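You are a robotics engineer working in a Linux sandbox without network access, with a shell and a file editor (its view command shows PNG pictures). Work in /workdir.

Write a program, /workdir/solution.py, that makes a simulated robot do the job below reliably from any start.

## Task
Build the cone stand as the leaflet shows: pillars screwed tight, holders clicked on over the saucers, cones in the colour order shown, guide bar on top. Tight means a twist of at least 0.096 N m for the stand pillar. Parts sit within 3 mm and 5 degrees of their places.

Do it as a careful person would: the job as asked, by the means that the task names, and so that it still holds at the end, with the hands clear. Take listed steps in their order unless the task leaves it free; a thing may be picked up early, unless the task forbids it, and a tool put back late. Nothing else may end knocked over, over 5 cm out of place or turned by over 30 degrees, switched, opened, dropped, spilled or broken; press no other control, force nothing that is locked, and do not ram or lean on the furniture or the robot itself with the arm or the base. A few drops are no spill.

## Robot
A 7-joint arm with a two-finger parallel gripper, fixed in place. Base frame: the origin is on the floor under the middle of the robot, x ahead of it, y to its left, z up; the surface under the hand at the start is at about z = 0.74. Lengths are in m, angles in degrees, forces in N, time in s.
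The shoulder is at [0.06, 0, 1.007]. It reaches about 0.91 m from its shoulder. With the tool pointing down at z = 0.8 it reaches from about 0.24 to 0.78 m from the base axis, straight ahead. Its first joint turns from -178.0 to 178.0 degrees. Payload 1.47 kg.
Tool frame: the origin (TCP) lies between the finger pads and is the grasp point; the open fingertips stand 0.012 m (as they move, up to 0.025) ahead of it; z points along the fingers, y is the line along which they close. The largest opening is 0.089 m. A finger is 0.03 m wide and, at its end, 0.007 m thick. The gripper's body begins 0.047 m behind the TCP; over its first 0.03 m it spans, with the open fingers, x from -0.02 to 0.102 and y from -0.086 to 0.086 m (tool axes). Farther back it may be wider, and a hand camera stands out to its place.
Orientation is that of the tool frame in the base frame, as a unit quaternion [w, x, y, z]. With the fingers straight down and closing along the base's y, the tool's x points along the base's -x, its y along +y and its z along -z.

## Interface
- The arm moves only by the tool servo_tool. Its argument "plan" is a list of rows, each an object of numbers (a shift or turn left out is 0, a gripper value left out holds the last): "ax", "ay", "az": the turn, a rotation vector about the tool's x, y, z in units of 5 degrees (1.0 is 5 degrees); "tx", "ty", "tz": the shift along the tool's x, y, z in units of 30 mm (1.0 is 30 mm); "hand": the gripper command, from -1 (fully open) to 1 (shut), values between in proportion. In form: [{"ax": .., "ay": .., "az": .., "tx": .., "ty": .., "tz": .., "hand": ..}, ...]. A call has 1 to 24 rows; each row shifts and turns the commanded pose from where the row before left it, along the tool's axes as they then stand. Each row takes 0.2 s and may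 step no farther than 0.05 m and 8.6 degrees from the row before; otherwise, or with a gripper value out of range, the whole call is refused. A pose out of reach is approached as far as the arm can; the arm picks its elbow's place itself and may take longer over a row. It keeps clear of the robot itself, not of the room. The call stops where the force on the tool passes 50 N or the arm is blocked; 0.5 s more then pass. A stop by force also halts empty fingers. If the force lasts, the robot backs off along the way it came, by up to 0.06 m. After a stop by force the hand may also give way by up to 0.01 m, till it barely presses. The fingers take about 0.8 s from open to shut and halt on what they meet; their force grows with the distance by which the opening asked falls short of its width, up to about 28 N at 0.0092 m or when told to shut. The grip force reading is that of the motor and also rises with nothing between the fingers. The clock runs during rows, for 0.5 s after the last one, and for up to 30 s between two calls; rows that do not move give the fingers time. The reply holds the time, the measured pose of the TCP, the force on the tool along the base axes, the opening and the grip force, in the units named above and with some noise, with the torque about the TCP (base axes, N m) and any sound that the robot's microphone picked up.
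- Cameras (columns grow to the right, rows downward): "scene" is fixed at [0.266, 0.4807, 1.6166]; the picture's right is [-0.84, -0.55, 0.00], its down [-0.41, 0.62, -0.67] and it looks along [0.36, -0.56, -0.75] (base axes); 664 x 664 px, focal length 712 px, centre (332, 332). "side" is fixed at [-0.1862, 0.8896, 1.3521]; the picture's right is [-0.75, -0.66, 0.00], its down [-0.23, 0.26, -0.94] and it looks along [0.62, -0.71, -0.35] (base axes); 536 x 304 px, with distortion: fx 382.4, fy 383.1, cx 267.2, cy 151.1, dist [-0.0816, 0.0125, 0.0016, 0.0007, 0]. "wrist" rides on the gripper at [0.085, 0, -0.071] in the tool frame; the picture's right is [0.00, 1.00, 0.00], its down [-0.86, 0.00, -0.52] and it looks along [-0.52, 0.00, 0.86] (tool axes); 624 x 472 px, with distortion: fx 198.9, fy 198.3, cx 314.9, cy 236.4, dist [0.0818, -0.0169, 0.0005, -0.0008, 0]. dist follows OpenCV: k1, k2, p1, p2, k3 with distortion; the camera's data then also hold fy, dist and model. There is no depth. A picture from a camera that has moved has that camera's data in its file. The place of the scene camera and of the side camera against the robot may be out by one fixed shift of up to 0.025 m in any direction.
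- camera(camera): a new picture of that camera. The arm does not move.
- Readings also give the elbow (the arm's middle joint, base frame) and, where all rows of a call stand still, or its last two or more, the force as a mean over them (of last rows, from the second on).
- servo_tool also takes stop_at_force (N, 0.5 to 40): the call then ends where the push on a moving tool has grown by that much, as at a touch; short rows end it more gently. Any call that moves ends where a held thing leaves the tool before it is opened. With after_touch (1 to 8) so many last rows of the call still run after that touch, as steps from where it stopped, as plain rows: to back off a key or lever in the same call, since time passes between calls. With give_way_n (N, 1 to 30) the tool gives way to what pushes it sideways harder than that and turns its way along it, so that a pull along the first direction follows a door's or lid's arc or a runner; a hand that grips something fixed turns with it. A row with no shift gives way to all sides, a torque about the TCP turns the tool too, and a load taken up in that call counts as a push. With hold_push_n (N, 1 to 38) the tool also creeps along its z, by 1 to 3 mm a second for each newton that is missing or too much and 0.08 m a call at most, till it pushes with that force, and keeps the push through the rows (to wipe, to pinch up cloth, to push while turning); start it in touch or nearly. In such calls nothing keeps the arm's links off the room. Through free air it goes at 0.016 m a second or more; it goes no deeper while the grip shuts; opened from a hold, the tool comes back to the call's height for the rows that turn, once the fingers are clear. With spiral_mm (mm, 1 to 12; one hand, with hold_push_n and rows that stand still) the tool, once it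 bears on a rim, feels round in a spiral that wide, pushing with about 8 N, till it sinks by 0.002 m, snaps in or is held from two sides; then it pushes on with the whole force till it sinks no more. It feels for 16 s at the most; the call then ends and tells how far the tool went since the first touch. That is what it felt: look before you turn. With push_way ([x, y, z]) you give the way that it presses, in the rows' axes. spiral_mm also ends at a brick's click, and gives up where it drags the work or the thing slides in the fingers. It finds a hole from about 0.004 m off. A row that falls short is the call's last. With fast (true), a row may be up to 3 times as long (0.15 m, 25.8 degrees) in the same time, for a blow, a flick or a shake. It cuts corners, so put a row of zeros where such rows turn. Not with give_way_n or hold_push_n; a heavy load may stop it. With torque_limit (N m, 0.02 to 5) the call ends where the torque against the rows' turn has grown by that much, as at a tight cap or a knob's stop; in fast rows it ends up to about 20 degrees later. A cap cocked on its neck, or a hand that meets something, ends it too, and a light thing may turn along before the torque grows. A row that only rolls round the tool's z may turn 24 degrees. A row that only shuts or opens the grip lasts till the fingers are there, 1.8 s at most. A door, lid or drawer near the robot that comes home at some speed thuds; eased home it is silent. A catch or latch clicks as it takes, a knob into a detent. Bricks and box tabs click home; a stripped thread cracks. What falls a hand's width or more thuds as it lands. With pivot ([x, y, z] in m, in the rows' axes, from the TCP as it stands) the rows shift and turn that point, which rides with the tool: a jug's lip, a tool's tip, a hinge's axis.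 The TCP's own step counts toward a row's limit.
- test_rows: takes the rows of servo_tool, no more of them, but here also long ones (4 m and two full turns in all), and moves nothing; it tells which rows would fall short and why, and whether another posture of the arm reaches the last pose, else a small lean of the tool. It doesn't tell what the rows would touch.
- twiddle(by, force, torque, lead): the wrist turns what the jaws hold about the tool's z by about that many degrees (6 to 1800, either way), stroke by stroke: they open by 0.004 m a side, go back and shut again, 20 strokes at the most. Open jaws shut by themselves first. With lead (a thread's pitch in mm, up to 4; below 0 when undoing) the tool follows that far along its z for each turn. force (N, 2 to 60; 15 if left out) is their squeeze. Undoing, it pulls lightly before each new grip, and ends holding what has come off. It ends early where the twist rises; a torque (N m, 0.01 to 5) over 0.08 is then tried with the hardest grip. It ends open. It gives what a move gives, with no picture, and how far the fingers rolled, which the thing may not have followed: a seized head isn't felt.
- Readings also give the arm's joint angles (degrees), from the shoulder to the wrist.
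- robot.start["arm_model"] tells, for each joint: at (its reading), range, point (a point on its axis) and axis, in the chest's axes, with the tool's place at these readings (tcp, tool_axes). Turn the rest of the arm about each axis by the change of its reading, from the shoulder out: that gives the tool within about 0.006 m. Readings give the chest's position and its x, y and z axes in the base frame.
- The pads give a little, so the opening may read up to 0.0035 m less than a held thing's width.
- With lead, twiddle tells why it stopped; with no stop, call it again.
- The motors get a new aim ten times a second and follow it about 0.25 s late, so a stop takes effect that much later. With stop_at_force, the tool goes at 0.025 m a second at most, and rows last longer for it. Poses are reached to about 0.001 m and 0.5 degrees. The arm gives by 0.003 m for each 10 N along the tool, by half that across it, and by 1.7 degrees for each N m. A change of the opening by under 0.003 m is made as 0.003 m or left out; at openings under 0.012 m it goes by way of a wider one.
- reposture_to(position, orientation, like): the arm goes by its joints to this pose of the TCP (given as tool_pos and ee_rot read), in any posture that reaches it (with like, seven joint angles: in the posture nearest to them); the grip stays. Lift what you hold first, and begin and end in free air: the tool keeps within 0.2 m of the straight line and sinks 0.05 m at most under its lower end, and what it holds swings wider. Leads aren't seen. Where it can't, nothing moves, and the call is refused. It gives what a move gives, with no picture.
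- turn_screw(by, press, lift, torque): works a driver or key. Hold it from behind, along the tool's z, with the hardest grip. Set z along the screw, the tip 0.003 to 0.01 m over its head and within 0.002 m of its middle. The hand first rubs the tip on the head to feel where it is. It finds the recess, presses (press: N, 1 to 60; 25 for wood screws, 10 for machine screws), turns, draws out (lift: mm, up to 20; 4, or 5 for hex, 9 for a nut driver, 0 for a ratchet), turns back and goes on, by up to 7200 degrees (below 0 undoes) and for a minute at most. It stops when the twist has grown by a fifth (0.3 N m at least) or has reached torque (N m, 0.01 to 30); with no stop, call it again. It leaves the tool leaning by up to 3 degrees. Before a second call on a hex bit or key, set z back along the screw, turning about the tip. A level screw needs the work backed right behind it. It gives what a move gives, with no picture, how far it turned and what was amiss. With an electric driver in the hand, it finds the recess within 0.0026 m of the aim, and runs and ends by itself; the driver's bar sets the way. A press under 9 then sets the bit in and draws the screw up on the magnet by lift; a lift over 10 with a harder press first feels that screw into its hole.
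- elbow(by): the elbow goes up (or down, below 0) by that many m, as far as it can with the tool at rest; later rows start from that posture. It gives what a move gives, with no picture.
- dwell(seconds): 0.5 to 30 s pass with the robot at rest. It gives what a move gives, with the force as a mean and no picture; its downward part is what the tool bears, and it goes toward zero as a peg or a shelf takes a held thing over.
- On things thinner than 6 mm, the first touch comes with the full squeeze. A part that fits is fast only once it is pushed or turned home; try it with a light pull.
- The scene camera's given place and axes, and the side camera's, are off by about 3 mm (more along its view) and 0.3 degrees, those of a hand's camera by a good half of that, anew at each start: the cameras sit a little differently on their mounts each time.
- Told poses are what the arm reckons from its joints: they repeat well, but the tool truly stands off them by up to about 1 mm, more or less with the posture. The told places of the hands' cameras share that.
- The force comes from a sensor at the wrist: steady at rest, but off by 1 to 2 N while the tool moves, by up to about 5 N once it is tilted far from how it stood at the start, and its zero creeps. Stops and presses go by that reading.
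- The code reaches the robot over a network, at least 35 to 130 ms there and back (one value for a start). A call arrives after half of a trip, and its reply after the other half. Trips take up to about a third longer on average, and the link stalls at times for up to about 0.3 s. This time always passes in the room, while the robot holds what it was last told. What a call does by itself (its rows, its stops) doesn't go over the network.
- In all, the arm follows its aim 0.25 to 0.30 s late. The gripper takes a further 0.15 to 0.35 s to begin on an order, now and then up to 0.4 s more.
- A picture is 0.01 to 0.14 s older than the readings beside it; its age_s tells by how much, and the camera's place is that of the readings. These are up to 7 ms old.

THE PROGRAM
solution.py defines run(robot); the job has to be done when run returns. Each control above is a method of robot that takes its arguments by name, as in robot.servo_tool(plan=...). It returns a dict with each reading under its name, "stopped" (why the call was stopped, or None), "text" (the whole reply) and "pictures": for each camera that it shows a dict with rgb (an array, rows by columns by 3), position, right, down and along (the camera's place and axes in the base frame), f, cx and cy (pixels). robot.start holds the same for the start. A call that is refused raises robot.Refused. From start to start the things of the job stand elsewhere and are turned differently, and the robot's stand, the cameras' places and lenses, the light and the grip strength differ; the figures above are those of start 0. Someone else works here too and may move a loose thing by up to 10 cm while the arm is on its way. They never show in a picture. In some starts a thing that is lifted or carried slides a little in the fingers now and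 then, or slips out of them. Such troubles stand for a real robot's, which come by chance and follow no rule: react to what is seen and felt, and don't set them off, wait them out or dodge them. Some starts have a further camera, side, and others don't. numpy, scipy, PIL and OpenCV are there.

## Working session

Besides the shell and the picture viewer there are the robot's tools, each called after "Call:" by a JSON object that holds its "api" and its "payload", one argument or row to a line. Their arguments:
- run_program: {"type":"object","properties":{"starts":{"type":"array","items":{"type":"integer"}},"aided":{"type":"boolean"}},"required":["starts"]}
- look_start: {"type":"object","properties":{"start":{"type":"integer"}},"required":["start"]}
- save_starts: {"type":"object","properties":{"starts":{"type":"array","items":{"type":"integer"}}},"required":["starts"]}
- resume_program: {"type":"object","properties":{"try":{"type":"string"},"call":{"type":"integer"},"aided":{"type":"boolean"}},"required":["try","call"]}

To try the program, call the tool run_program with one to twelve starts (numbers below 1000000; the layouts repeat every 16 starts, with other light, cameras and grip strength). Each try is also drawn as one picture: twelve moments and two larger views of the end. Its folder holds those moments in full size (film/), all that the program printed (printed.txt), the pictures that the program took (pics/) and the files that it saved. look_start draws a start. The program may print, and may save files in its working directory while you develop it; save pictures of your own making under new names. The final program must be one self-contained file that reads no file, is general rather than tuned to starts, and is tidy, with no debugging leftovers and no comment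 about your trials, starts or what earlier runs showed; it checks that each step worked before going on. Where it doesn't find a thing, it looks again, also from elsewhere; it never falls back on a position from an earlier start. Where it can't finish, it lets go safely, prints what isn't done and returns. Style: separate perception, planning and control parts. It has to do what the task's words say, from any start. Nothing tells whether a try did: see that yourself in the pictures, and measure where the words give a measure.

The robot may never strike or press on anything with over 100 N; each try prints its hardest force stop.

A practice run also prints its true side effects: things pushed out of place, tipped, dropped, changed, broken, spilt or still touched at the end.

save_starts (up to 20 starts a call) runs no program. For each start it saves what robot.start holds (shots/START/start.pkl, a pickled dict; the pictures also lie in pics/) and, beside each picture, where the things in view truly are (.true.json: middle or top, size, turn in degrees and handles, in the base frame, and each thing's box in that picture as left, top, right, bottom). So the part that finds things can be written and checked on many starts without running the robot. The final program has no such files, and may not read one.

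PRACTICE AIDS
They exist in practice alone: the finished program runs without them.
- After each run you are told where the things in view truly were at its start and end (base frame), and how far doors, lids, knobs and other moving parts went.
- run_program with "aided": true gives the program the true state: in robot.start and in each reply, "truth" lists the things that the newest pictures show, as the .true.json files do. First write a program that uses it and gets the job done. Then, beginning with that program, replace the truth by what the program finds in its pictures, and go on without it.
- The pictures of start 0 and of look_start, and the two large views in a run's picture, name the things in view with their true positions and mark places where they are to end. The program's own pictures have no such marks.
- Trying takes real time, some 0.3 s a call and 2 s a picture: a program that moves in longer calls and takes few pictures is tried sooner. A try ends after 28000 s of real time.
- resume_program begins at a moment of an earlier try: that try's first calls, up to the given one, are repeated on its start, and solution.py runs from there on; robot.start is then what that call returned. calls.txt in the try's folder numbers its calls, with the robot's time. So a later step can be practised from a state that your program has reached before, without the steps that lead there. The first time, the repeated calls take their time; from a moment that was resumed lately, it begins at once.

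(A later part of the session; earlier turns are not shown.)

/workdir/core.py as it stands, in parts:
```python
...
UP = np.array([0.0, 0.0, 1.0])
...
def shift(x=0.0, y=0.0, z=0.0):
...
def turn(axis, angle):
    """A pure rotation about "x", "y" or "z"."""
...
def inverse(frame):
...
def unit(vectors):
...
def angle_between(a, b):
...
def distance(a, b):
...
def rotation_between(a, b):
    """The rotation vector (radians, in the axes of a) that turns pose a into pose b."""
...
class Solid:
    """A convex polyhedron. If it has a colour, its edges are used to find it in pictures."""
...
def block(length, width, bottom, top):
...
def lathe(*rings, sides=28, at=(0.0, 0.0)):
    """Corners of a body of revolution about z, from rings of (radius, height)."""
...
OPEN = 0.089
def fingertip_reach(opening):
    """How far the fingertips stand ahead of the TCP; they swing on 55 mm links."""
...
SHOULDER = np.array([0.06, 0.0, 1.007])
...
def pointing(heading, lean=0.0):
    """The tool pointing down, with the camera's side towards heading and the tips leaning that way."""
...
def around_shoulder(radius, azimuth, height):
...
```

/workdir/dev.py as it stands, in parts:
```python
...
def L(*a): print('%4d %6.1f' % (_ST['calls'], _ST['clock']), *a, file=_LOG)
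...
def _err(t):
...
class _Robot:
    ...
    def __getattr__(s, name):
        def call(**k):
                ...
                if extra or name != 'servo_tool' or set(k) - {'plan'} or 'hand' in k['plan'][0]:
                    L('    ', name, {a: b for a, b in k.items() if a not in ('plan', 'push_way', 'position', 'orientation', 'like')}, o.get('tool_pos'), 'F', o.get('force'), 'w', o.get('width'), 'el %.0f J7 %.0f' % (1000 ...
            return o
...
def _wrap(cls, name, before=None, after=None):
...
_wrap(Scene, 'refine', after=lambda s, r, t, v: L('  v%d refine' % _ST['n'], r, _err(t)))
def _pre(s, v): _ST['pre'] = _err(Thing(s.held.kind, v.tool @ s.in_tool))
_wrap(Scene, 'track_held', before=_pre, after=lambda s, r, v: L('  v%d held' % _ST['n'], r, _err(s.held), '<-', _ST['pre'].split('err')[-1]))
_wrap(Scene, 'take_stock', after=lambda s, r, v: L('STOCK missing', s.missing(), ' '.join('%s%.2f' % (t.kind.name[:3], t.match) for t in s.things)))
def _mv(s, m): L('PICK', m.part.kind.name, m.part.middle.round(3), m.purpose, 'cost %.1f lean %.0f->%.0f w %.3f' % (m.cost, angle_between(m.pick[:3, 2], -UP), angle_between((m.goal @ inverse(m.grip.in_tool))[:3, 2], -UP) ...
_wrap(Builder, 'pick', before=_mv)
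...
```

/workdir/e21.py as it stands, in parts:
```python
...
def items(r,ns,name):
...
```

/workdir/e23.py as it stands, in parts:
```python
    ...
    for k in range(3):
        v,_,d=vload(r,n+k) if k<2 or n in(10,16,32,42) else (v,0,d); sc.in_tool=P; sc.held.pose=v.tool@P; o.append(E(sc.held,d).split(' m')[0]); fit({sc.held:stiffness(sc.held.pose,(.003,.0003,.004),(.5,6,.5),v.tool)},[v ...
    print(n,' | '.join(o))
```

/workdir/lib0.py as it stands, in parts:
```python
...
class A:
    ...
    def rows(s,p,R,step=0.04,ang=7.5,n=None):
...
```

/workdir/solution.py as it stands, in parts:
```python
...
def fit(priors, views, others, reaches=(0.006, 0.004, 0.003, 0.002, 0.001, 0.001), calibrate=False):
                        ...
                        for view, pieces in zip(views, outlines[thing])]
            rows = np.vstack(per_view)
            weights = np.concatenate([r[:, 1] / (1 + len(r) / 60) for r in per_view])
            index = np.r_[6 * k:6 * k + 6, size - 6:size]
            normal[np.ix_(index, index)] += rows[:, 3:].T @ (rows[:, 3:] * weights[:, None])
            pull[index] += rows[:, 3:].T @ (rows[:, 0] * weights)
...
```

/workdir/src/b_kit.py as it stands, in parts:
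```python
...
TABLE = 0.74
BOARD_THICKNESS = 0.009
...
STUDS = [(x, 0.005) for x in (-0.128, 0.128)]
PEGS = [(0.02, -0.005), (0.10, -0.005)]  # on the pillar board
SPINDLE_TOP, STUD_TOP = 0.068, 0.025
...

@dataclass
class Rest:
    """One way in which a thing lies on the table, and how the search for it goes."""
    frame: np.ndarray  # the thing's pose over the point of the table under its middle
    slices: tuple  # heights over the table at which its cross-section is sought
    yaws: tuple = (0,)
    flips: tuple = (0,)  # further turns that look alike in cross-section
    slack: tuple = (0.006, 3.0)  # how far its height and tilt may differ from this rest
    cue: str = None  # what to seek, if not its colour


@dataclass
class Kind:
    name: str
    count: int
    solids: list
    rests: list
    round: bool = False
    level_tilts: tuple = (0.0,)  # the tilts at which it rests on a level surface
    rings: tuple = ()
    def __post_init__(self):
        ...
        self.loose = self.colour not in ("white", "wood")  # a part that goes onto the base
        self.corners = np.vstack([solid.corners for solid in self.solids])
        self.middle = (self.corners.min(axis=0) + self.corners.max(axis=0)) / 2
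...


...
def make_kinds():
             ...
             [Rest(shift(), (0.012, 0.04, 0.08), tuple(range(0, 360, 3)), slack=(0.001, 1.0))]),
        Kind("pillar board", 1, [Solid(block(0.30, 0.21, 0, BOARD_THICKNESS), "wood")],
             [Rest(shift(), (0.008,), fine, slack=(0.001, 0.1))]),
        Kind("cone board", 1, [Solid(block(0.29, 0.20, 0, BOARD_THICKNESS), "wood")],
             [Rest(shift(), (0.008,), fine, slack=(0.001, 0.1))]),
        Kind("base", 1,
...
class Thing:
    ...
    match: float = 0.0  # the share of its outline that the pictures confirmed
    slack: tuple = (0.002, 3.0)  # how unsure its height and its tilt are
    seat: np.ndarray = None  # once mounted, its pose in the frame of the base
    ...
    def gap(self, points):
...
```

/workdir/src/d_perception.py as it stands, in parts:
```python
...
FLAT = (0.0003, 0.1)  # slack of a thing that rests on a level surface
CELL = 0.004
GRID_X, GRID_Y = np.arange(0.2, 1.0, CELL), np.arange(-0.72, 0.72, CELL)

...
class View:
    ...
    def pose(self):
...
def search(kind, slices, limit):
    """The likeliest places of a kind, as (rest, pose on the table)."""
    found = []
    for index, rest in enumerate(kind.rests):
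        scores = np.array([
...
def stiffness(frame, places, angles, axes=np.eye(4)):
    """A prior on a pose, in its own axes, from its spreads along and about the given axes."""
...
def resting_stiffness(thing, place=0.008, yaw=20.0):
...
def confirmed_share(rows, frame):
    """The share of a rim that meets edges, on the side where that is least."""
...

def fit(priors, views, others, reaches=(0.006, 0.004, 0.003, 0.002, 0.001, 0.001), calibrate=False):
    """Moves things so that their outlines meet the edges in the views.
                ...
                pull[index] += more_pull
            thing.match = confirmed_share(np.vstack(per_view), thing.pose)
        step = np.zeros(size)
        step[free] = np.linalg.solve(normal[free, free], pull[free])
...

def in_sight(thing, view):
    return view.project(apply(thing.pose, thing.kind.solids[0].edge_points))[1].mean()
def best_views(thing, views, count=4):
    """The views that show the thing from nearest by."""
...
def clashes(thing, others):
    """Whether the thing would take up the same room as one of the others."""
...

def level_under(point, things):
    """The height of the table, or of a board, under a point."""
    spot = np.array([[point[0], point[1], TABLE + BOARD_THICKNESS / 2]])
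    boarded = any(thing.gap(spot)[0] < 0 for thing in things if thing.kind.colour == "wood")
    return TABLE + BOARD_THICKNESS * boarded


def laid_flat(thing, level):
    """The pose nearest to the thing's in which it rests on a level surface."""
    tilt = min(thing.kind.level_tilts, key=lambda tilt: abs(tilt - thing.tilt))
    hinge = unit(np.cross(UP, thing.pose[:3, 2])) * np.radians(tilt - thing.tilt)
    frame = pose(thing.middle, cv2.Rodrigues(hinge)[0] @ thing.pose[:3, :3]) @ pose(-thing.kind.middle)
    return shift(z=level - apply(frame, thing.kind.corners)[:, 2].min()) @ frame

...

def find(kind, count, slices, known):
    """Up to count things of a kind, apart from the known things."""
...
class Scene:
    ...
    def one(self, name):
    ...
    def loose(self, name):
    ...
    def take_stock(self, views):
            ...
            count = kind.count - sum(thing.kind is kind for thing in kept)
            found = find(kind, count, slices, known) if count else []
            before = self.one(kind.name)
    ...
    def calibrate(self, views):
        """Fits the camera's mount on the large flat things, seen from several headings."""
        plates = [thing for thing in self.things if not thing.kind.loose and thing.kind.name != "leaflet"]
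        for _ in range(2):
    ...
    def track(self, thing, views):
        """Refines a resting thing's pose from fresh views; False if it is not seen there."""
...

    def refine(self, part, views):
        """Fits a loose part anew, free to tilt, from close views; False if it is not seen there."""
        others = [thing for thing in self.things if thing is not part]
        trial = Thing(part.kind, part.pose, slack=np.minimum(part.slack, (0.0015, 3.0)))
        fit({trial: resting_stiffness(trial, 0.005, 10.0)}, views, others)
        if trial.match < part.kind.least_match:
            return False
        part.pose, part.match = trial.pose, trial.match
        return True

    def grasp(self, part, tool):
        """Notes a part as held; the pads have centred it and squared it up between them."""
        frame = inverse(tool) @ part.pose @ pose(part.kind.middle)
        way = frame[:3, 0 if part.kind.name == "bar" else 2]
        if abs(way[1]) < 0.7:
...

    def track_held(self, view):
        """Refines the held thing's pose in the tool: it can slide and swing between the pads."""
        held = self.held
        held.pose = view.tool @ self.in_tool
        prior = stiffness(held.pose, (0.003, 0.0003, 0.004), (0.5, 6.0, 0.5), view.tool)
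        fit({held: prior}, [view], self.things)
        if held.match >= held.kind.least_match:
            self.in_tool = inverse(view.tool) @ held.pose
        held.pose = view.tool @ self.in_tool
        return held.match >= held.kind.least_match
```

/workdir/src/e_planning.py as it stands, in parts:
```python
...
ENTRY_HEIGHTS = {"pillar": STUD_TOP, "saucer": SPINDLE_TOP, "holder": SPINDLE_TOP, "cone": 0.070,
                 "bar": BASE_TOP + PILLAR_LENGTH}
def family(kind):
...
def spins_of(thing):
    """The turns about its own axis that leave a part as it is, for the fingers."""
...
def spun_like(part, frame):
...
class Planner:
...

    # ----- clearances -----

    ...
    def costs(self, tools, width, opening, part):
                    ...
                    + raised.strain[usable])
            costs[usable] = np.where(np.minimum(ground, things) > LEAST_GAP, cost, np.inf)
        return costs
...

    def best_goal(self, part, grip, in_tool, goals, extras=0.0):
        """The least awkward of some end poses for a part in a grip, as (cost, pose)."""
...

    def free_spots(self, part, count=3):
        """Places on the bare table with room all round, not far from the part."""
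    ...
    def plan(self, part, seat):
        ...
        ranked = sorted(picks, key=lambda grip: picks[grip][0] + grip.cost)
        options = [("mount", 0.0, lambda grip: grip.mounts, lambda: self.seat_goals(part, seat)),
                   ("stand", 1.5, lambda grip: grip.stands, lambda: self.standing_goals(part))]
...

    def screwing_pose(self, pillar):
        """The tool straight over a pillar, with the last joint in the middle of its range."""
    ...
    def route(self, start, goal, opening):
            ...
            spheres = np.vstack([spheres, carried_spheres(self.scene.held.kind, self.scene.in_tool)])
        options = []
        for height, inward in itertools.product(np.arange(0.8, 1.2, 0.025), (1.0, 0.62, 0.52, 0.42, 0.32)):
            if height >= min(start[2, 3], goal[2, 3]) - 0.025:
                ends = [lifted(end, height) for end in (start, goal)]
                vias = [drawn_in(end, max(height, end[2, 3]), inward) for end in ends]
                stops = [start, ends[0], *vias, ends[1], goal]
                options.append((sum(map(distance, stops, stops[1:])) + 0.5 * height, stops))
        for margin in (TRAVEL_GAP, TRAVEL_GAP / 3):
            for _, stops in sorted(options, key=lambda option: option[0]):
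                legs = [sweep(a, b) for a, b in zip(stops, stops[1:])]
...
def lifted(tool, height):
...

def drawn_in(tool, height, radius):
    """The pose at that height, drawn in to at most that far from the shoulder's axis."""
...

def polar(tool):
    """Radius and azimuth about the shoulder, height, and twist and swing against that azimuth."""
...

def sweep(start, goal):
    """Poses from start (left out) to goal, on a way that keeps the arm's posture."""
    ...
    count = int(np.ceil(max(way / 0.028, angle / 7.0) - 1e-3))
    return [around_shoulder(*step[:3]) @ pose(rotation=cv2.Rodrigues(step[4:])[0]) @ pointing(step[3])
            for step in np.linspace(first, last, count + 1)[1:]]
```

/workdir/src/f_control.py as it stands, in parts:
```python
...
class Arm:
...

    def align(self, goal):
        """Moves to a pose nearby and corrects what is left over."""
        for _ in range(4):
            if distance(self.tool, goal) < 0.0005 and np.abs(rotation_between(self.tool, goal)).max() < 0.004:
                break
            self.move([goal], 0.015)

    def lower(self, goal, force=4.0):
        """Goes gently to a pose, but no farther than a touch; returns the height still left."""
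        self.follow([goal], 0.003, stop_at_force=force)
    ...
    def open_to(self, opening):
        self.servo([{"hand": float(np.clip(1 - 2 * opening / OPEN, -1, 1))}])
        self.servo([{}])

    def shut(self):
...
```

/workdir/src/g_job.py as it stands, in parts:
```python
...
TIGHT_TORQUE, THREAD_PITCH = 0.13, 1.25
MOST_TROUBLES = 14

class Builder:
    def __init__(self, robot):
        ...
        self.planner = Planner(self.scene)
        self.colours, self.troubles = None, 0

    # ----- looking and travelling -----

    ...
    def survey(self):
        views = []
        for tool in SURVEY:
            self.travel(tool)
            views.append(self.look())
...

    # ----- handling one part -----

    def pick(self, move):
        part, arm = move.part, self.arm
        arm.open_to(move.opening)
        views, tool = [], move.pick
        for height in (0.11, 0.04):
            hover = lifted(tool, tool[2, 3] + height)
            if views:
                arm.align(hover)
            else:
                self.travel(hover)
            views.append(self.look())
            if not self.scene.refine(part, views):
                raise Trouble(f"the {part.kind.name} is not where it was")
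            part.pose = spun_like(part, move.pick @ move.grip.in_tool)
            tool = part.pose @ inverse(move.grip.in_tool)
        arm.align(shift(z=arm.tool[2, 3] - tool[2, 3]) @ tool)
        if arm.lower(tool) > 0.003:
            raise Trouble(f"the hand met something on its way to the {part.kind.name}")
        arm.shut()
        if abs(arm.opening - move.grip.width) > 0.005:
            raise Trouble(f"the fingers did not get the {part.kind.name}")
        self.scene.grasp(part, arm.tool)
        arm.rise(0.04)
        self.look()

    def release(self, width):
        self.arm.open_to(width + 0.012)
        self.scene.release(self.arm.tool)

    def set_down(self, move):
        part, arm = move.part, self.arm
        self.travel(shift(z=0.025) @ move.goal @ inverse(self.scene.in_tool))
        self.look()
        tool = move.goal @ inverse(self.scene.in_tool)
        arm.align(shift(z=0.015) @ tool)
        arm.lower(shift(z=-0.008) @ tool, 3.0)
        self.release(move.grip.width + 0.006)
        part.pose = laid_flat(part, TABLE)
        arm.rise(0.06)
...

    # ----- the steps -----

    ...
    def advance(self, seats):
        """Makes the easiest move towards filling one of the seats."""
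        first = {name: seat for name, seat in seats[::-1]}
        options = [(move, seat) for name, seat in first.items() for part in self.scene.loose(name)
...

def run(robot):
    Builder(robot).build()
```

```bash
cd /workdir; python - <<'E'
p='/workdir/src/b_kit.py'; s=open(p).read()
s=s.replace("""        Kind("pillar board", 1, [Solid(block(0.30, 0.21, 0, BOARD_THICKNESS), "wood")],
""","""        Kind("pillar board", 1,
             [Solid(block(0.30, 0.21, 0, BOARD_THICKNESS), "wood")]
             + [Solid(lathe((0.003, BOARD_THICKNESS), (0.003, 0.018), sides=6, at=at)) for at in PEGS],
""")
s=s.replace("PEGS = [(0.02, -0.005), (0.10, -0.005)]  # on the pillar board","PEGS = [(0.02, -0.005), (0.10, -0.005), (-0.02, 0.005), (-0.10, 0.005)]  # for either way round")
s=s.replace("""    slack: tuple = (0.002, 3.0)  # how unsure""","""    support: float = 0.0  # the same for all its edges, inner ones too
    slack: tuple = (0.002, 3.0)  # how unsure""")
open(p,'w').write(s)

p='/workdir/src/d_perception.py'; s=open(p).read()
s=s.replace("""def fit(priors, views, others, reaches=(0.006, 0.004, 0.003, 0.002, 0.001, 0.001), calibrate=False):""","""def fit(priors, views, others, reaches=COARSE, calibrate=False):""")
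s=s.replace("CELL = 0.004\n","COARSE = (0.006, 0.004, 0.003, 0.002, 0.001, 0.001)  # how far edges are sought, round by round\nFINE = (0.002, 0.0015, 0.001, 0.001)\nCELL = 0.004\n")
s=s.replace("""            thing.match = confirmed_share(np.vstack(per_view), thing.pose)
""","""            rows = np.vstack(per_view)
            thing.match = confirmed_share(rows, thing.pose)
            thing.support = rows[:, 1].sum() / (len(rows) + 10)
""")
s=s.replace('''def in_sight(''','''def best_fit(thing, trials, views, others):
    """Fits copies of a thing from trials of (pose, prior, reaches); the first has the benefit of doubt."""
    others = [other for other in others if other is not thing]
    copies = [Thing(thing.kind, frame, slack=thing.slack) for frame, _, _ in trials]
    for copy, (_, prior, reaches) in zip(copies, trials):
        fit({copy: prior}, views, others, reaches)
    return max(copies, key=lambda copy: copy.support * (1.2 if copy is copies[0] else 1.0))


def in_sight(''')
a=s.index("def level_under"); b=s.index("def laid_flat")
s=s[:a]+'''def level_under(point, things):
    """The height of the table, a board or the base under a point."""
    spot = np.array([point[0], point[1], TABLE + 0.004])
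    plates = [thing.kind.solids[0] for thing in things if thing.kind.plate and thing.gap(spot) < 0]
    return TABLE + max((plate.corners[:, 2].max() for plate in plates), default=0.0)


'''+s[b:]
s=s.replace("""        plates = [thing for thing in self.things if not thing.kind.loose and thing.kind.name != "leaflet"]""","""        plates = [thing for thing in self.things if thing.kind.plate]""")
a=s.index("def find("); b=s.index("    found = []\n    for _, thing, views")
s=s[:a]+'''def find(kind, count, slices, known, earlier=()):
    """Up to count things of a kind, apart from the known things. Earlier poses serve as hints."""
    seeds = [(1.0, rest, place) for rest, place in search(kind, slices, 2 * count + 1)]
    if kind.name == "pillar":
        seeds += [(1.4, kind.rests[0], board.pose @ shift(*peg))
                  for board in known if board.kind.name == "pillar board" for peg in PEGS]
    starts = [(favour, Thing(kind, place @ turn("z", flip) @ rest.frame, slack=rest.slack))
              for favour, rest, place in seeds for flip in rest.flips]
    starts += [(1.1, Thing(kind, thing.pose, slack=thing.slack)) for thing in earlier]
    trials = []
    for favour, thing in starts:
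        views = best_views(thing, slices.views)
        if views and not clashes(thing, known):
            fit({thing: resting_stiffness(thing)}, views, known)
            trials.append((favour * thing.match, thing, views))
'''+s[b:]
s=s.replace("found = find(kind, count, slices, known) if count else []","""earlier = [thing for thing in self.loose(kind.name) if thing is not self.held]
            found = find(kind, count, slices, known, earlier) if count else []""")
a=s.index("    def refine("); b=s.index("    def grasp(")
s=s[:a]+'''    def refine(self, part, views):
        """Fits a loose part anew from close views; False if it is not seen there."""
        height, tilt = np.minimum(part.slack, (0.0015, 6.0))
        frames = [shift(x, y) @ part.pose for x, y in ((0, 0), (-0.005, 0), (0.005, 0), (0, -0.005), (0, 0.005))]
        if part.kind.name == "saucer" and part.slack != FLAT:
            frames += [tilted_to(part, part.tilt + more) for more in (-8, 8)]
        trials = [(frame, stiffness(frame, (0.003, 0.003, height), (tilt, tilt, 8.0)), FINE) for frame in frames]
        best = best_fit(part, trials, views, self.things)
        part.match = best.match
        if best.match >= LEAST_NEAR_MATCH:
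            part.pose = best.pose
        return best.match >= LEAST_NEAR_MATCH

'''+s[b:]
a=s.index("    def track_held(")
s=s[:a]+'''    def track_held(self, view):
        """Checks the held part's pose in the tool: it can slide and swing between the pads."""
        held, tool = self.held, view.tool
        pads = shift(z=fingertip_reach(view.opening) - 0.008)
        slips = [shift(x, 0, z) for x, z in ((0, -0.004), (0, 0.004), (0, 0.009), (-0.004, 0), (0.004, 0))]
        slips += [pads @ turn("y", angle) @ inverse(pads) for angle in (-8, 8)]
        frame = tool @ self.in_tool
        firm = stiffness(frame, (0.0003, 0.0003, 0.0003), (0.2, 0.3, 0.2), tool)
        slack = stiffness(frame, (0.003, 0.0003, 0.004), (0.5, 6.0, 0.5), tool)
        trials = [(frame, firm, FINE[2:]), (frame, slack, COARSE), (frame, slack, FINE)]
        best = best_fit(held, trials + [(tool @ slip @ self.in_tool, slack, FINE) for slip in slips],
                        [view], self.things)
        held.pose, held.match, held.support = best.pose, best.match, best.support
        self.in_tool = inverse(tool) @ held.pose
'''
s=s.replace('''def laid_flat(thing, level):
    """The pose nearest to the thing's in which it rests on a level surface."""
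    tilt = min(thing.kind.level_tilts, key=lambda tilt: abs(tilt - thing.tilt))
    hinge = unit(np.cross(UP, thing.pose[:3, 2])) * np.radians(tilt - thing.tilt)
    frame = pose(thing.middle, cv2.Rodrigues(hinge)[0] @ thing.pose[:3, :3]) @ pose(-thing.kind.middle)
''','''def tilted_to(thing, tilt):
    """The thing's pose with its axis swung about its middle to that angle from the vertical."""
    hinge = unit(np.cross(UP, thing.pose[:3, 2])) * np.radians(tilt - thing.tilt)
    return pose(thing.middle, cv2.Rodrigues(hinge)[0] @ thing.pose[:3, :3]) @ pose(-thing.kind.middle)


def laid_flat(thing, level):
    """The pose nearest to the thing's in which it rests on a level surface."""
    frame = tilted_to(thing, min(thing.kind.level_tilts, key=lambda tilt: abs(tilt - thing.tilt)))
''')
s=s.replace("CELL = 0.004\n","LEAST_NEAR_MATCH = 0.12\nCELL = 0.004\n")
open(p,'w').write(s)
p='/workdir/src/b_kit.py'; s=open(p).read()
s=s.replace("""        self.corners = np.vstack""","""        self.plate = not self.loose and self.name != "leaflet"
        self.corners = np.vstack""")
open(p,'w').write(s)

p='/workdir/src/e_planning.py'; s=open(p).read()
a=s.index("@dataclass\nclass Move"); b=s.index("    # ----- clearances")
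s=s[:a]+'''@dataclass
class Move:
    """Take a part in a grip and bring it to its seat, or to a better resting pose."""
    part: Thing
    grip: Grip
    pick: np.ndarray
    opening: float
    seat: np.ndarray
    goals: tuple  # resting poses with their costs; None if the part goes to its seat
    cost: float
    failures: int = 0


class Planner:
    def __init__(self, scene):
        self.scene = scene
        self.setbacks = []  # tool poses at which something went wrong

'''+s[b:]
s=s.replace("""            costs[usable] = np.where(np.minimum""","""            for setback in self.setbacks:
                cost += 1.5 * np.exp(-np.sum(np.square((tools - setback)[:, :3] / (0.4, 0.4, 0.2, 0.03)), axis=(1, 2)))
            costs[usable] = np.where(np.minimum""")
a=s.index("    def best_goal("); b=s.index("    def free_spots")
s=s[:a]+'''    def best_goal(self, part, grip, in_tool, goals, extras, near=None):
        """The least awkward end pose for a part in a grip, as (cost, pose); near is a tool pose to keep to."""
        tools = np.array(goals) @ inverse(in_tool)
        costs = self.costs(tools, grip.width, grip.width + 0.012, part) + extras
        if near is not None:
            costs += np.linalg.norm((tools - near)[:, :3] * (0.5, 0.5, 0.5, 3), axis=(1, 2))
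        return costs.min(), goals[costs.argmin()]

    def goal_of(self, move, near=None):
        """Where the held part is to end, as it now sits in the fingers; None if there is no room."""
        goals = move.goals or self.seat_goals(move.part, move.seat)
        cost, goal = self.best_goal(move.part, move.grip, self.scene.in_tool, *goals, near)
        return goal if np.isfinite(cost) else None

    def seat_goals(self, part, seat):
        spins = (0, 180) if part.kind.name == "bar" else range(0, 360, 15)
        return [self.scene.one("base").pose @ seat @ turn("z", spin) for spin in spins], 0.0

'''+s[b:]
a=s.index("        options = [(\"mount\""); b=s.index("    def screwing_pose")
s=s[:a]+'''        options = [(0.0, lambda grip: grip.mounts, None), (1.5, lambda grip: grip.stands, self.standing_goals)]
        if not upright and part.kind.round:
            options.append((3.7, lambda grip: True, self.lying_goals))
        best = None
        for toll, suits, resting_goals in options:
            goals = None
            for grip in filter(suits, ranked):
                cost = toll + grip.cost + picks[grip][0]
                if best and cost >= best.cost:
                    break
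                goals = goals or (resting_goals(part) if resting_goals else self.seat_goals(part, seat))
                if not goals[0]:
                    break
                cost += self.best_goal(part, grip, grip.in_tool, *goals)[0]
                if cost < (best.cost if best else np.inf):
                    best = Move(part, grip, *picks[grip][1:], seat, resting_goals and goals, cost)
        return best

'''+s[b:]
a=s.index("        options = []\n        for height, inward"); b=s.index("        for margin in")
s=s[:a]+'''        options = []
        for height, inward, straighten in itertools.product(np.arange(0.8, 1.2, 0.025),
                                                            (1.0, 0.62, 0.52, 0.42, 0.32), (False, True)):
            if height >= min(start[2, 3], goal[2, 3]) - 0.025:
                ends = [lifted(end, height) for end in (start, goal)]
                vias = [drawn_in(end, max(height, end[2, 3]), inward, straighten) for end in ends]
                stops = [start, ends[0], *vias, ends[1], goal]
                options.append((sum(map(distance, stops, stops[1:])) + 0.5 * height + 0.4 * straighten, stops))
'''+s[b:]
a=s.index("def drawn_in"); b=s.index("def polar")
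s=s[:a]+'''def drawn_in(tool, height, radius, straighten):
    """The pose at that height, drawn in to at most that far from the shoulder's axis."""
    own_radius, azimuth, _, twist, *swing = polar(tool)
    return from_polar(min(own_radius, radius), azimuth, height, twist, *np.multiply(swing, not straighten))


'''+s[b:]
s=s.replace('''def sweep(''','''def from_polar(radius, azimuth, height, twist, *swing):
    lean = pose(rotation=cv2.Rodrigues(np.array(swing))[0])
    return around_shoulder(radius, azimuth, height) @ lean @ pointing(twist)


def sweep(''')
s=s[:s.index("    return [around_shoulder(*step[:3])")]+"    return [from_polar(*step) for step in np.linspace(first, last, count + 1)[1:]]\n"
open(p,'w').write(s)

p='/workdir/src/f_control.py'; s=open(p).read()
a=s.index("    def align("); b=s.index("    def lower(")
s=s[:a]+'''    def align(self, goal):
        """Moves to a pose nearby and corrects what is left over."""
        for _ in range(3):
            miss = np.linalg.norm(((self.tool - goal)[:3, 3] * (1, 1, 0.3)))
            if miss < 0.0006 and np.abs(rotation_between(self.tool, goal)).max() < np.radians(0.35):
                break
            self.move([goal], 0.015)

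'''+s[b:]
s=s.replace("""        self.servo([{"hand": float(np.clip(1 - 2 * opening / OPEN, -1, 1))}])
        self.servo([{}])
""","""        self.servo([{"hand": float(np.clip(1 - 2 * opening / OPEN, -1, 1))}])
""")
open(p,'w').write(s)

p='/workdir/src/g_job.py'; s=open(p).read()
a=s.index("    # ----- handling one part"); b=s.index("    # ----- the steps")
s=s[:a]+'''    # ----- handling one part -----

    def pick(self, move):
        part, arm = move.part, self.arm
        arm.open_to(move.opening)
        views, tool = [], move.pick
        for height in (0.11, 0.04):
            hover = lifted(tool, tool[2, 3] + height)
            if views:
                arm.move([hover], 0.015)
            else:
                self.travel(hover)
            views.append(self.look())
            if not self.scene.refine(part, views):
                raise Trouble(f"the {part.kind.name} is not where it was")
            part.pose = spun_like(part, move.pick @ move.grip.in_tool)
            tool = part.pose @ inverse(move.grip.in_tool)
        arm.align(shift(z=arm.tool[2, 3] - tool[2, 3]) @ tool)
        self.planner.setbacks.append(tool)
        if arm.lower(tool) > 0.003:
            raise Trouble(f"the hand met something on its way to the {part.kind.name}")
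        arm.shut()
        if abs(arm.opening - move.grip.width) > 0.005:
            arm.open_to(move.opening)
            raise Trouble(f"the fingers did not get the {part.kind.name}")
        self.planner.setbacks.pop()
        self.move, self.origin = move, part.pose
        self.scene.grasp(part, arm.tool)
        arm.rise(0.04)
        self.look()

    def release(self, play):
        self.arm.open_to(self.arm.opening + play)
        self.scene.release(self.arm.tool)

    def bring_over(self, move, height):
        """Carries the held part to that height over its goal; returns the goal and the tool's pose there."""
        base, arm, views = self.scene.one("base"), self.arm, []
        for stage in range(3):
            goal = self.planner.goal_of(move, arm.tool if stage else None)
            if goal is None:
                raise Trouble(f"no room to put the {move.part.kind.name} down as it sits in the fingers")
            tool = goal @ inverse(self.scene.in_tool)
            hover = lifted(tool, tool[2, 3] + height + (0.008 if stage else 0.035))
            if stage == 0 or angle_between(hover[:3, 0], arm.tool[:3, 0]) > 12:
                self.travel(hover)
            if stage:
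                arm.align(hover)
            if stage < 2:
                views.append(self.look())
                if not move.goals and not self.scene.track(base, views):
                    raise Trouble("the base is not where it was")
        return goal, tool

    def set_down(self, move):
        goal, tool = self.bring_over(move, 0.008)
        self.arm.lower(shift(z=-0.008) @ tool, 3.0)
        self.release(0.018)
        move.part.pose, move.part.slack = goal, FLAT
        self.arm.rise(0.06)

    def mount(self, move):
        part, arm, base = move.part, self.arm, self.scene.one("base")
        name = family(part.kind)
        entry = ENTRY_HEIGHTS[name] - move.seat[2, 3]
        goal, tool = self.bring_over(move, entry)
        left = arm.lower(shift(z=-0.003) @ tool) - 0.003
        if left > entry - 0.0025:
            arm.push(8.0, spiral_mm=4)
            arm.push(1.0)
            left = arm.lower(shift(z=-0.003) @ tool) - 0.003
        if left > {"pillar": 0.007, "holder": 0.036}.get(name, 0.004):
            raise Trouble(f"the {part.kind.name} did not go on")
        self.release(0.022 if name == "pillar" else 0.012)
        seat = inverse(base.pose) @ goal
        if name == "pillar":
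            self.screw_tight(part, seat)
        if name == "holder":
            self.click_home(part, seat)
        arm.rise(0.07)
        view = self.look()
        self.scene.track(base, [view])
        if name in ("pillar", "holder") or self.scene.confirm_seated(part, seat, view):
            part.seat, part.pose = seat, base.pose @ seat

    def screw_tight(self, pillar, seat):
        arm, base = self.arm, self.scene.one("base")
        if angle_between(arm.tool[:3, 2], -UP) > 1.5 or abs(arm.joints[6]) > 60:
            arm.rise(0.07)
            tool = self.planner.screwing_pose(pillar)
            self.travel(lifted(tool, tool[2, 3] + 0.06))
            self.scene.track(base, [self.look()])
            pillar.pose = base.pose @ seat @ shift(z=0.0045)
            tool = self.planner.screwing_pose(pillar)
            arm.align(shift(z=arm.tool[2, 3] - tool[2, 3]) @ tool)
            arm.lower(tool)
        for _ in range(4):
            arm.twiddle(1800, force=15, torque=TIGHT_TORQUE, lead=THREAD_PITCH)
            if "rose to the torque" in arm.text:
                return
        raise Trouble("the pillar does not get tight")

    def click_home(self, holder, seat):
        arm = self.arm
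        holder.pose = self.scene.one("base").pose @ seat @ shift(z=0.029)
        arm.rise(0.04)
        arm.shut()
        tool = self.planner.press_pose(Thing(holder.kind, self.scene.one("base").pose @ seat), holder)
        self.travel(shift(z=0.045) @ tool)
        arm.align(shift(z=0.04) @ tool)
        arm.lower(tool)
        for _ in range(3):
            arm.push(38.0, 12, give_way_n=1.0)
            if "snap" in arm.text:
                break
        arm.push(1.0, 8, give_way_n=1.0)

    def recover(self):
        """Gets the hand clear and looks the table over again."""
        arm, scene = self.arm, self.scene
        if scene.held and arm.opening < self.move.grip.width - 0.008:
            scene.release(arm.tool)
        elif scene.held:
            self.move.failures += 1
            if self.move.failures == 2:
                self.move.goals = [self.origin @ turn("z", spin) for spin in spins_of(scene.held)], 0.0
        arm.follow([lifted(arm.tool, arm.tool[2, 3] + 0.06)], 0.012)
        if not scene.held:
            arm.open_to(OPEN)
        self.survey()

'''+s[b:]
a=s.index("        first = {name"); b=s.index("def run(")
s=s[:a]+'''        if not self.scene.held:
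            first = {name: seat for name, seat in seats[::-1]}
            moves = [self.planner.plan(part, seat) for name, seat in first.items()
                     for part in self.scene.loose(name)]
            if not any(moves):
                raise Trouble("no part for this step is found within reach")
            self.pick(min(filter(None, moves), key=lambda move: move.cost))
        if self.move.goals:
            self.set_down(self.move)
        else:
            self.mount(self.move)

    def build(self):
        self.first_survey()
        for step in self.steps():
            while seats := [(name, seat) for name, seat in step if not self.is_filled(name, seat)]:
                try:
                    self.advance(seats)
                except Trouble:
                    self.troubles += 1
                    if self.troubles > MOST_TROUBLES:
                        raise
                    self.recover()
        self.travel(SURVEY[1])


'''+s[b:]
s=s.replace("        self.colours, self.troubles = None, 0\n","        self.colours, self.troubles = None, 0\n        self.move, self.origin = None, None  # of the part in the hand\n")
s=s.replace("        for tool in SURVEY:\n            self.travel(tool)","        for tool in SURVEY[:3 if self.scene.held else 6]:\n            self.travel(tool)")
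s=s.replace("MOST_TROUBLES = 14","MOST_TROUBLES = 8")
open(p,'w').write(s)

p='/workdir/src/d_perception.py'; s=open(p).read()
s=s.replace('''    def grasp(self''','''    def confirm_seated(self, part, seat, view):
        """Whether a part just let go is seen on its seat; if not, it counts as loose where it is seen."""
        seated = self.one("base").pose @ seat
        firm = stiffness(seated, (0.001, 0.001, 0.0005), (0.5, 0.5, 1.0))
        frames = [part.pose] + [seated @ turn(axis, angle) for axis in "xy" for angle in (-12, 12)
                                if part.kind.name == "saucer"]
        best = best_fit(part, [(seated, firm, FINE)] + [
            (frame, stiffness(frame, (0.003, 0.003, 0.002), (6.0, 6.0, 3.0)), COARSE) for frame in frames],
            [view], self.things)
        part.pose, part.match, part.slack = best.pose, best.match, (0.002, 6.0)
        return best.match >= LEAST_NEAR_MATCH and distance(best.pose, seated) < 0.004 and best.tilt < 6

    def grasp(self''')
open(p,'w').write(s)

p='/workdir/dev.py'; s=open(p).read()
s=s.replace("""m.purpose, 'cost %.1f lean %.0f->%.0f w %.3f' % (m.cost, angle_between(m.pick[:3, 2], -UP), angle_between((m.goal @ inverse(m.grip.in_tool))[:3, 2], -UP), m.grip.width))""","""'rest' if m.goals else 'mount', 'cost %.1f lean %.0f w %.3f' % (m.cost, angle_between(m.pick[:3, 2], -UP), m.grip.width))""")
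s=s.replace("""L('  v%d held' % _ST['n'], r, _err(s.held)""","""L('  v%d held' % _ST['n'], 's%.2f' % s.held.support, _err(s.held)""")
s=s.replace("def _pre(","_wrap(Scene, 'confirm_seated', after=lambda s, r, t, *a: L('  v%d seated' % _ST['n'], r, _err(t)))\ndef _pre(")
s=s.replace("""'el %.0f J7 %.0f' % (1000 * np.cross(np.array(o['elbow']) - SHOULDER, unit((np.array(o['tool_pos']) - SHOULDER) * (1, 1, 0)))[2], o['joint angles'][6])""","""'elz %.2f J7 %.0f' % (o['elbow'][2], o['joint angles'][6])""")
open(p,'w').write(s)
E
python build.py dev.py; python - <<'E'
import re
s=open('/workdir/e23.py').read()
s=s.replace("fit({sc.held:stiffness(sc.held.pose,(.003,.0003,.004),(.5,6,.5),v.tool)},[v],sc.things)","sc.track_held(v)")
open('/workdir/e23.py','w').write(s)
E
time python e23.py
```

```text
(8, 9) saucer | [0.4 0.7 0.1] t0/0 m0.00 | [0.2 0.4 0.1] t0/0 m0.55 | [0.  0.5 0.2] t0/0 m0.48
(14, 15) saucer | [0.3 0.4 0. ] t0/0 m0.00 | [0.2 0.2 0. ] t0/0 m0.52 | [-0.   0.3  0.1] t0/0 m0.49
(20, 21) saucer | [ 1.1  0.1 -0.9] t18/17 m0.00 | [ 0.9  0.1 -0.8] t19/17 m0.24 | [0.7 0.1 0.2] t18/17 m0.22
(26, 27) holder | [ 0.1 -0.5 -0.2] t96/96 m0.00 | [ 0.4 -0.6 -0.2] t96/96 m0.20 | [ 0.5 -0.8 -0.2] t96/96 m0.20
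(30, 31) holder | [-0.8 -0.1  0. ] t0/0 m0.00 | [-1.   0.3  0. ] t0/0 m0.23 | [-1.1  0.4  0. ] t0/0 m0.19
(36, 37) holder | [ 0.4  0.6 -0.2] t96/96 m0.00 | [-0.  -0.1 -0.2] t96/96 m0.21 | [-0.4  0.1 -0.2] t96/96 m0.23
(40, 41) holder | [-0.8 -0.9  0. ] t0/0 m0.00 | [-0.8 -0.5  0. ] t0/0 m0.19 | [-0.6 -0.3 -0. ] t0/0 m0.15
(46, 47) holder | [-0.3 -0.2 -0.1] t96/96 m0.00 | [ 0.2 -0.4 -0.1] t96/96 m0.22 | [ 0.4 -0.4 -0.1] t96/96 m0.22
(50, 51) holder | [0.2 0.9 0. ] t0/0 m0.00 | [-0.5  0.9 -0. ] t0/0 m0.21 | [-0.6  0.6 -0. ] t0/0 m0.16
10 saucer | [ 0.2 -0.   0.1] t0/0 > [ 0.1 -0.2  0.2] t0/0 m0.26 | [-0.3 -0.2 -0.2] t0/0 > [-0.4 -0.   0. ] t0/0 m0.42 | [ 0.2  0.5 -0.2] t0/0 > [0.1 0.7 0. ] t0/0 m0.31
16 saucer | [-0.3 -0.2  0.1] t0/0 > [-0.3 -0.3  0.2] t0/0 m0.39 | [0.1 0.7 0.3] t0/1 > [0.  0.7 0.4] t0/1 m0.25 | [ 0.1 -0.2  0.4] t0/1 > [ 0.1 -0.1  0.4] t0/1 m0.26
28 holder | [ 0.1 -0.5 -0.3] t96/96 > [ 0.1 -0.6 -0.2] t96/96 m0.20 | [ 0.  -0.6 -1.2] t2/2 > [ 0.  -0.6 -1.2] t2/2 m0.15 | [ 0.  -0.6 -1.2] t2/2 > [ 0.  -0.6 -1.2] t2/2 m0.15
32 holder | [-0.1 -0.1  0.2] t0/0 > [-0.1 -0.1  0.2] t0/0 m0.24 | [ 0.2  0.1 -0.6] t1/1 > [-0.1 -0.2 -1.8] t2/1 m0.23 | [-0.1 -0.4  0.4] t4/4 > [-0.1 -0.4  0.4] t4/4 m0.21
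38 holder | [-0.5 -0.7 -0.9] t96/96 > [-0.4 -0.7 -0.9] t96/96 m0.13 | [-0.4 -0.4  0.8] t0/0 > [-0.4 -0.4  0.6] t0/0 m0.16 | [-0.4 -0.4  0.8] t0/0 > [-0.4 -0.4  0.6] t0/0 m0.16
42 holder | [-0.1  0.2  0.2] t0/0 > [-1.8  2.1 -2. ] t3/0 m0.27 | [ 0.3 -0.3  0.2] t4/4 > [-2.   0.6 -1.8] t1/4 m0.33 | [ 0.2  0.  -0.5] t5/5 > [-2.2  1.  -2.5] t2/5 m0.30
48 holder | [0.6 0.2 0.4] t96/96 > [0.7 0.1 0.5] t96/96 m0.20 | [-0.3 -0.1  0.2] t2/2 > [-0.3 -0.1  0.2] t2/2 m0.12 | [-0.3 -0.1  0.2] t2/2 > [-0.3 -0.1  0.2] t2/2 m0.12
real	0m6.155s
user	0m6.178s
sys	0m0.165s
```

Call:
{"api": "run_program", "payload": {
  "starts": [1,2,7],
  "aided": true
}}

```text
start 1: the program ran to its end; ended at 1133 s after 523 calls; force stops 0; side effects: none; picture: runs/020_start1/film.png
truly, at the start (base frame, m): cone stand base middle [0.625, -0.085, 0.774], turned 91.0 degrees; cone saucer middle [0.469, 0.21, 0.755], turned -62.0 degrees; overlocker cone middle [0.704, 0.279, 0.799], turned 50.0 degrees; cone saucer middle [0.575, 0.147, 0.755], turned 91.0 degrees; overlocker cone middle [0.413, 0.362, 0.763], turned 43.0 degrees; cone saucer middle [0.69, 0.146, 0.755], turned -60.0 degrees; overlocker cone middle [0.555, 0.254, 0.799], turned 173.0 degrees; thread guide bar middle [0.617, -0.455, 0.761], turned 0.0 degrees; stand pillar middle [0.637, -0.385, 0.839], turned 90.0 degrees; stand pillar middle [0.717, -0.385, 0.839], turned 90.0 degrees; cone holder middle [0.67, -0.328, 0.764], turned -124.0 degrees; cone holder middle [0.517, -0.242, 0.755], turned 60.0 degrees; cone holder middle [0.564, -0.367, 0.764], turned 120.0 degrees; pillar parts board middle [0.617, -0.38, 0.749], turned -90.0 degrees
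truly, at the end (base frame, m): cone stand base middle [0.625, -0.085, 0.774], turned 91.0 degrees; cone saucer middle [0.62, -0.084, 0.762], turned -88.0 degrees; overlocker cone middle [0.622, -0.16, 0.81], turned -17.0 degrees; cone saucer middle [0.62, -0.159, 0.762], turned 1.0 degrees; overlocker cone middle [0.621, -0.085, 0.81], turned -38.0 degrees; cone saucer middle [0.619, -0.01, 0.762], turned -12.0 degrees; overlocker cone middle [0.618, -0.01, 0.81], turned -153.0 degrees; thread guide bar middle [0.62, -0.084, 0.925], turned -89.0 degrees; stand pillar middle [0.622, -0.213, 0.846], turned 142.0 degrees; stand pillar middle [0.618, 0.043, 0.846], turned 96.0 degrees; cone holder middle [0.621, -0.16, 0.785], turned -126.0 degrees; cone holder middle [0.618, -0.01, 0.785], turned -112.0 degrees; cone holder middle [0.62, -0.085, 0.785], turned -77.0 degrees; cone parts board middle [0.608, 0.213, 0.744], turned -90.0 degrees
108 TROUBLE the saucer did not go on
249 TROUBLE the holder is not where it was
268 TROUBLE the holder is not where it was
285 TROUBLE the holder is not where it was
304 TROUBLE the holder is not where it was
323 TROUBLE the holder is not where it was
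340 TROUBLE the holder is not where it was
359 TROUBLE the holder is not where it was
end 523 1133.1

start 2: the program ran to its end; ended at 836 s after 359 calls; force stops 0; side effects: none; picture: runs/020_start2/film.png
truly, at the start (base frame, m): cone stand base middle [0.55, 0.01, 0.774], turned 8.0 degrees; cone saucer middle [0.509, 0.16, 0.755], turned -123.0 degrees; overlocker cone middle [0.773, 0.396, 0.763], turned 115.0 degrees; cone saucer middle [0.603, 0.211, 0.755], turned -102.0 degrees; overlocker cone middle [0.514, 0.333, 0.799], turned 38.0 degrees; cone saucer middle [0.694, 0.191, 0.755], turned 91.0 degrees; overlocker cone middle [0.608, 0.336, 0.799], turned 41.0 degrees; thread guide bar middle [0.617, -0.405, 0.761], turned 0.0 degrees; stand pillar middle [0.637, -0.335, 0.839], turned 90.0 degrees; stand pillar middle [0.717, -0.335, 0.839], turned 90.0 degrees; cone holder middle [0.686, -0.174, 0.755], turned 92.0 degrees; cone holder middle [0.519, -0.351, 0.764], turned -143.0 degrees; cone holder middle [0.655, -0.292, 0.764], turned -98.0 degrees; pillar parts board middle [0.617, -0.33, 0.749], turned -90.0 degrees
truly, at the end (base frame, m): cone stand base middle [0.55, 0.011, 0.774], turned 8.0 degrees; cone saucer middle [0.624, 0.026, 0.762], turned -171.0 degrees; overlocker cone middle [0.773, 0.396, 0.763], turned 115.0 degrees; cone saucer middle [0.549, 0.016, 0.762], turned -131.0 degrees; overlocker cone middle [0.514, 0.333, 0.799], turned 38.0 degrees; cone saucer middle [0.476, 0.006, 0.762], turned 37.0 degrees; overlocker cone middle [0.608, 0.336, 0.799], turned 41.0 degrees; thread guide bar middle [0.617, -0.405, 0.761], turned 0.0 degrees; stand pillar middle [0.423, -0.001, 0.846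], turned 148.0 degrees; stand pillar middle [0.676, 0.033, 0.846], turned 103.0 degrees; cone holder middle [0.452, -0.148, 0.755], turned 100.0 degrees; cone holder middle [0.519, -0.351, 0.764], turned -143.0 degrees; cone holder middle [0.475, 0.006, 0.785], turned 88.0 degrees; pillar parts board middle [0.617, -0.33, 0.749], turned -90.0 degrees; cone stand leaflet middle [0.862, -0.04, 0.873], turned -90.0 degrees; cone parts board middle [0.598, 0.239, 0.744], turned -89.0 degrees
147 TROUBLE the holder is not where it was
166 TROUBLE the holder is not where it was
185 TROUBLE the holder is not where it was
204 TROUBLE the holder is not where it was
291 TROUBLE the holder is not where it was
308 TROUBLE the holder is not where it was
325 TROUBLE the holder is not where it was
342 TROUBLE the holder is not where it was
359 TROUBLE the holder is not where it was
n.py", line 1686, in g
    r = f(s, *a, **k)
  File "solution.py", line 1494, in pick
    raise Trouble(f"the {part.kind.name} is not where it was")
<run_path>.Trouble: the holder is not where it was

end 359 835.4

start 7: the program ran to its end; ended at 885 s after 380 calls; force stops 1, the hardest at 50 N; side effects: none; picture: runs/020_start7/film.png
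truly, at the start (base frame, m): cone stand base middle [0.557, 0.049, 0.774], turned 5.0 degrees; cone saucer middle [0.521, 0.221, 0.755], turned 158.0 degrees; overlocker cone middle [0.746, 0.373, 0.799], turned -123.0 degrees; cone saucer middle [0.617, 0.25, 0.755], turned 90.0 degrees; overlocker cone middle [0.487, 0.335, 0.799], turned -132.0 degrees; cone saucer middle [0.712, 0.25, 0.755], turned 90.0 degrees; overlocker cone middle [0.618, 0.456, 0.775], turned 4.0 degrees; thread guide bar middle [0.617, -0.355, 0.761], turned 0.0 degrees; stand pillar middle [0.637, -0.285, 0.839], turned 90.0 degrees; stand pillar middle [0.717, -0.285, 0.839], turned 90.0 degrees; cone holder middle [0.495, -0.266, 0.764], turned -87.0 degrees; cone holder middle [0.606, -0.183, 0.764], turned 39.0 degrees; cone holder middle [0.566, -0.259, 0.764], turned 73.0 degrees; cone parts board middle [0.617, 0.3, 0.744], turned -90.0 degrees
truly, at the end (base frame, m): cone stand base middle [0.557, 0.049, 0.774], turned 5.0 degrees; cone saucer middle [0.482, 0.048, 0.762], turned 153.0 degrees; overlocker cone middle [0.746, 0.373, 0.799], turned -123.0 degrees; cone saucer middle [0.631, 0.06, 0.762], turned 84.0 degrees; overlocker cone middle [0.487, 0.335, 0.799], turned -132.0 degrees; cone saucer middle [0.555, 0.054, 0.762], turned 104.0 degrees; overlocker cone middle [0.618, 0.456, 0.775], turned 4.0 degrees; thread guide bar middle [0.617, -0.355, 0.761], turned 0.0 degrees; stand pillar middle [0.429, 0.042, 0.846], turned 100.0 degrees; stand pillar middle [0.684, 0.066, 0.846], turned 103.0 degrees; cone holder middle [0.337, -0.317, 0.755], turned -109.0 degrees; cone holder middle [0.481, 0.047, 0.785], turned 171.0 degrees; cone holder middle [0.556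, 0.054, 0.785], turned 136.0 degrees; pillar parts board middle [0.617, -0.28, 0.749], turned -90.0 degrees
72 TROUBLE the fingers did not get the saucer
261 TROUBLE the holder is not where it was
278 TROUBLE the holder is not where it was
295 TROUBLE the holder is not where it was
312 TROUBLE the holder is not where it was
329 TROUBLE the holder is not where it was
346 TROUBLE the holder is not where it was
363 TROUBLE the holder is not where it was
380 TROUBLE the holder is not where it was
n.py", line 1686, in g
    r = f(s, *a, **k)
  File "solution.py", line 1494, in pick
    raise Trouble(f"the {part.kind.name} is not where it was")
<run_path>.Trouble: the holder is not where it was

end 380 884.5
```

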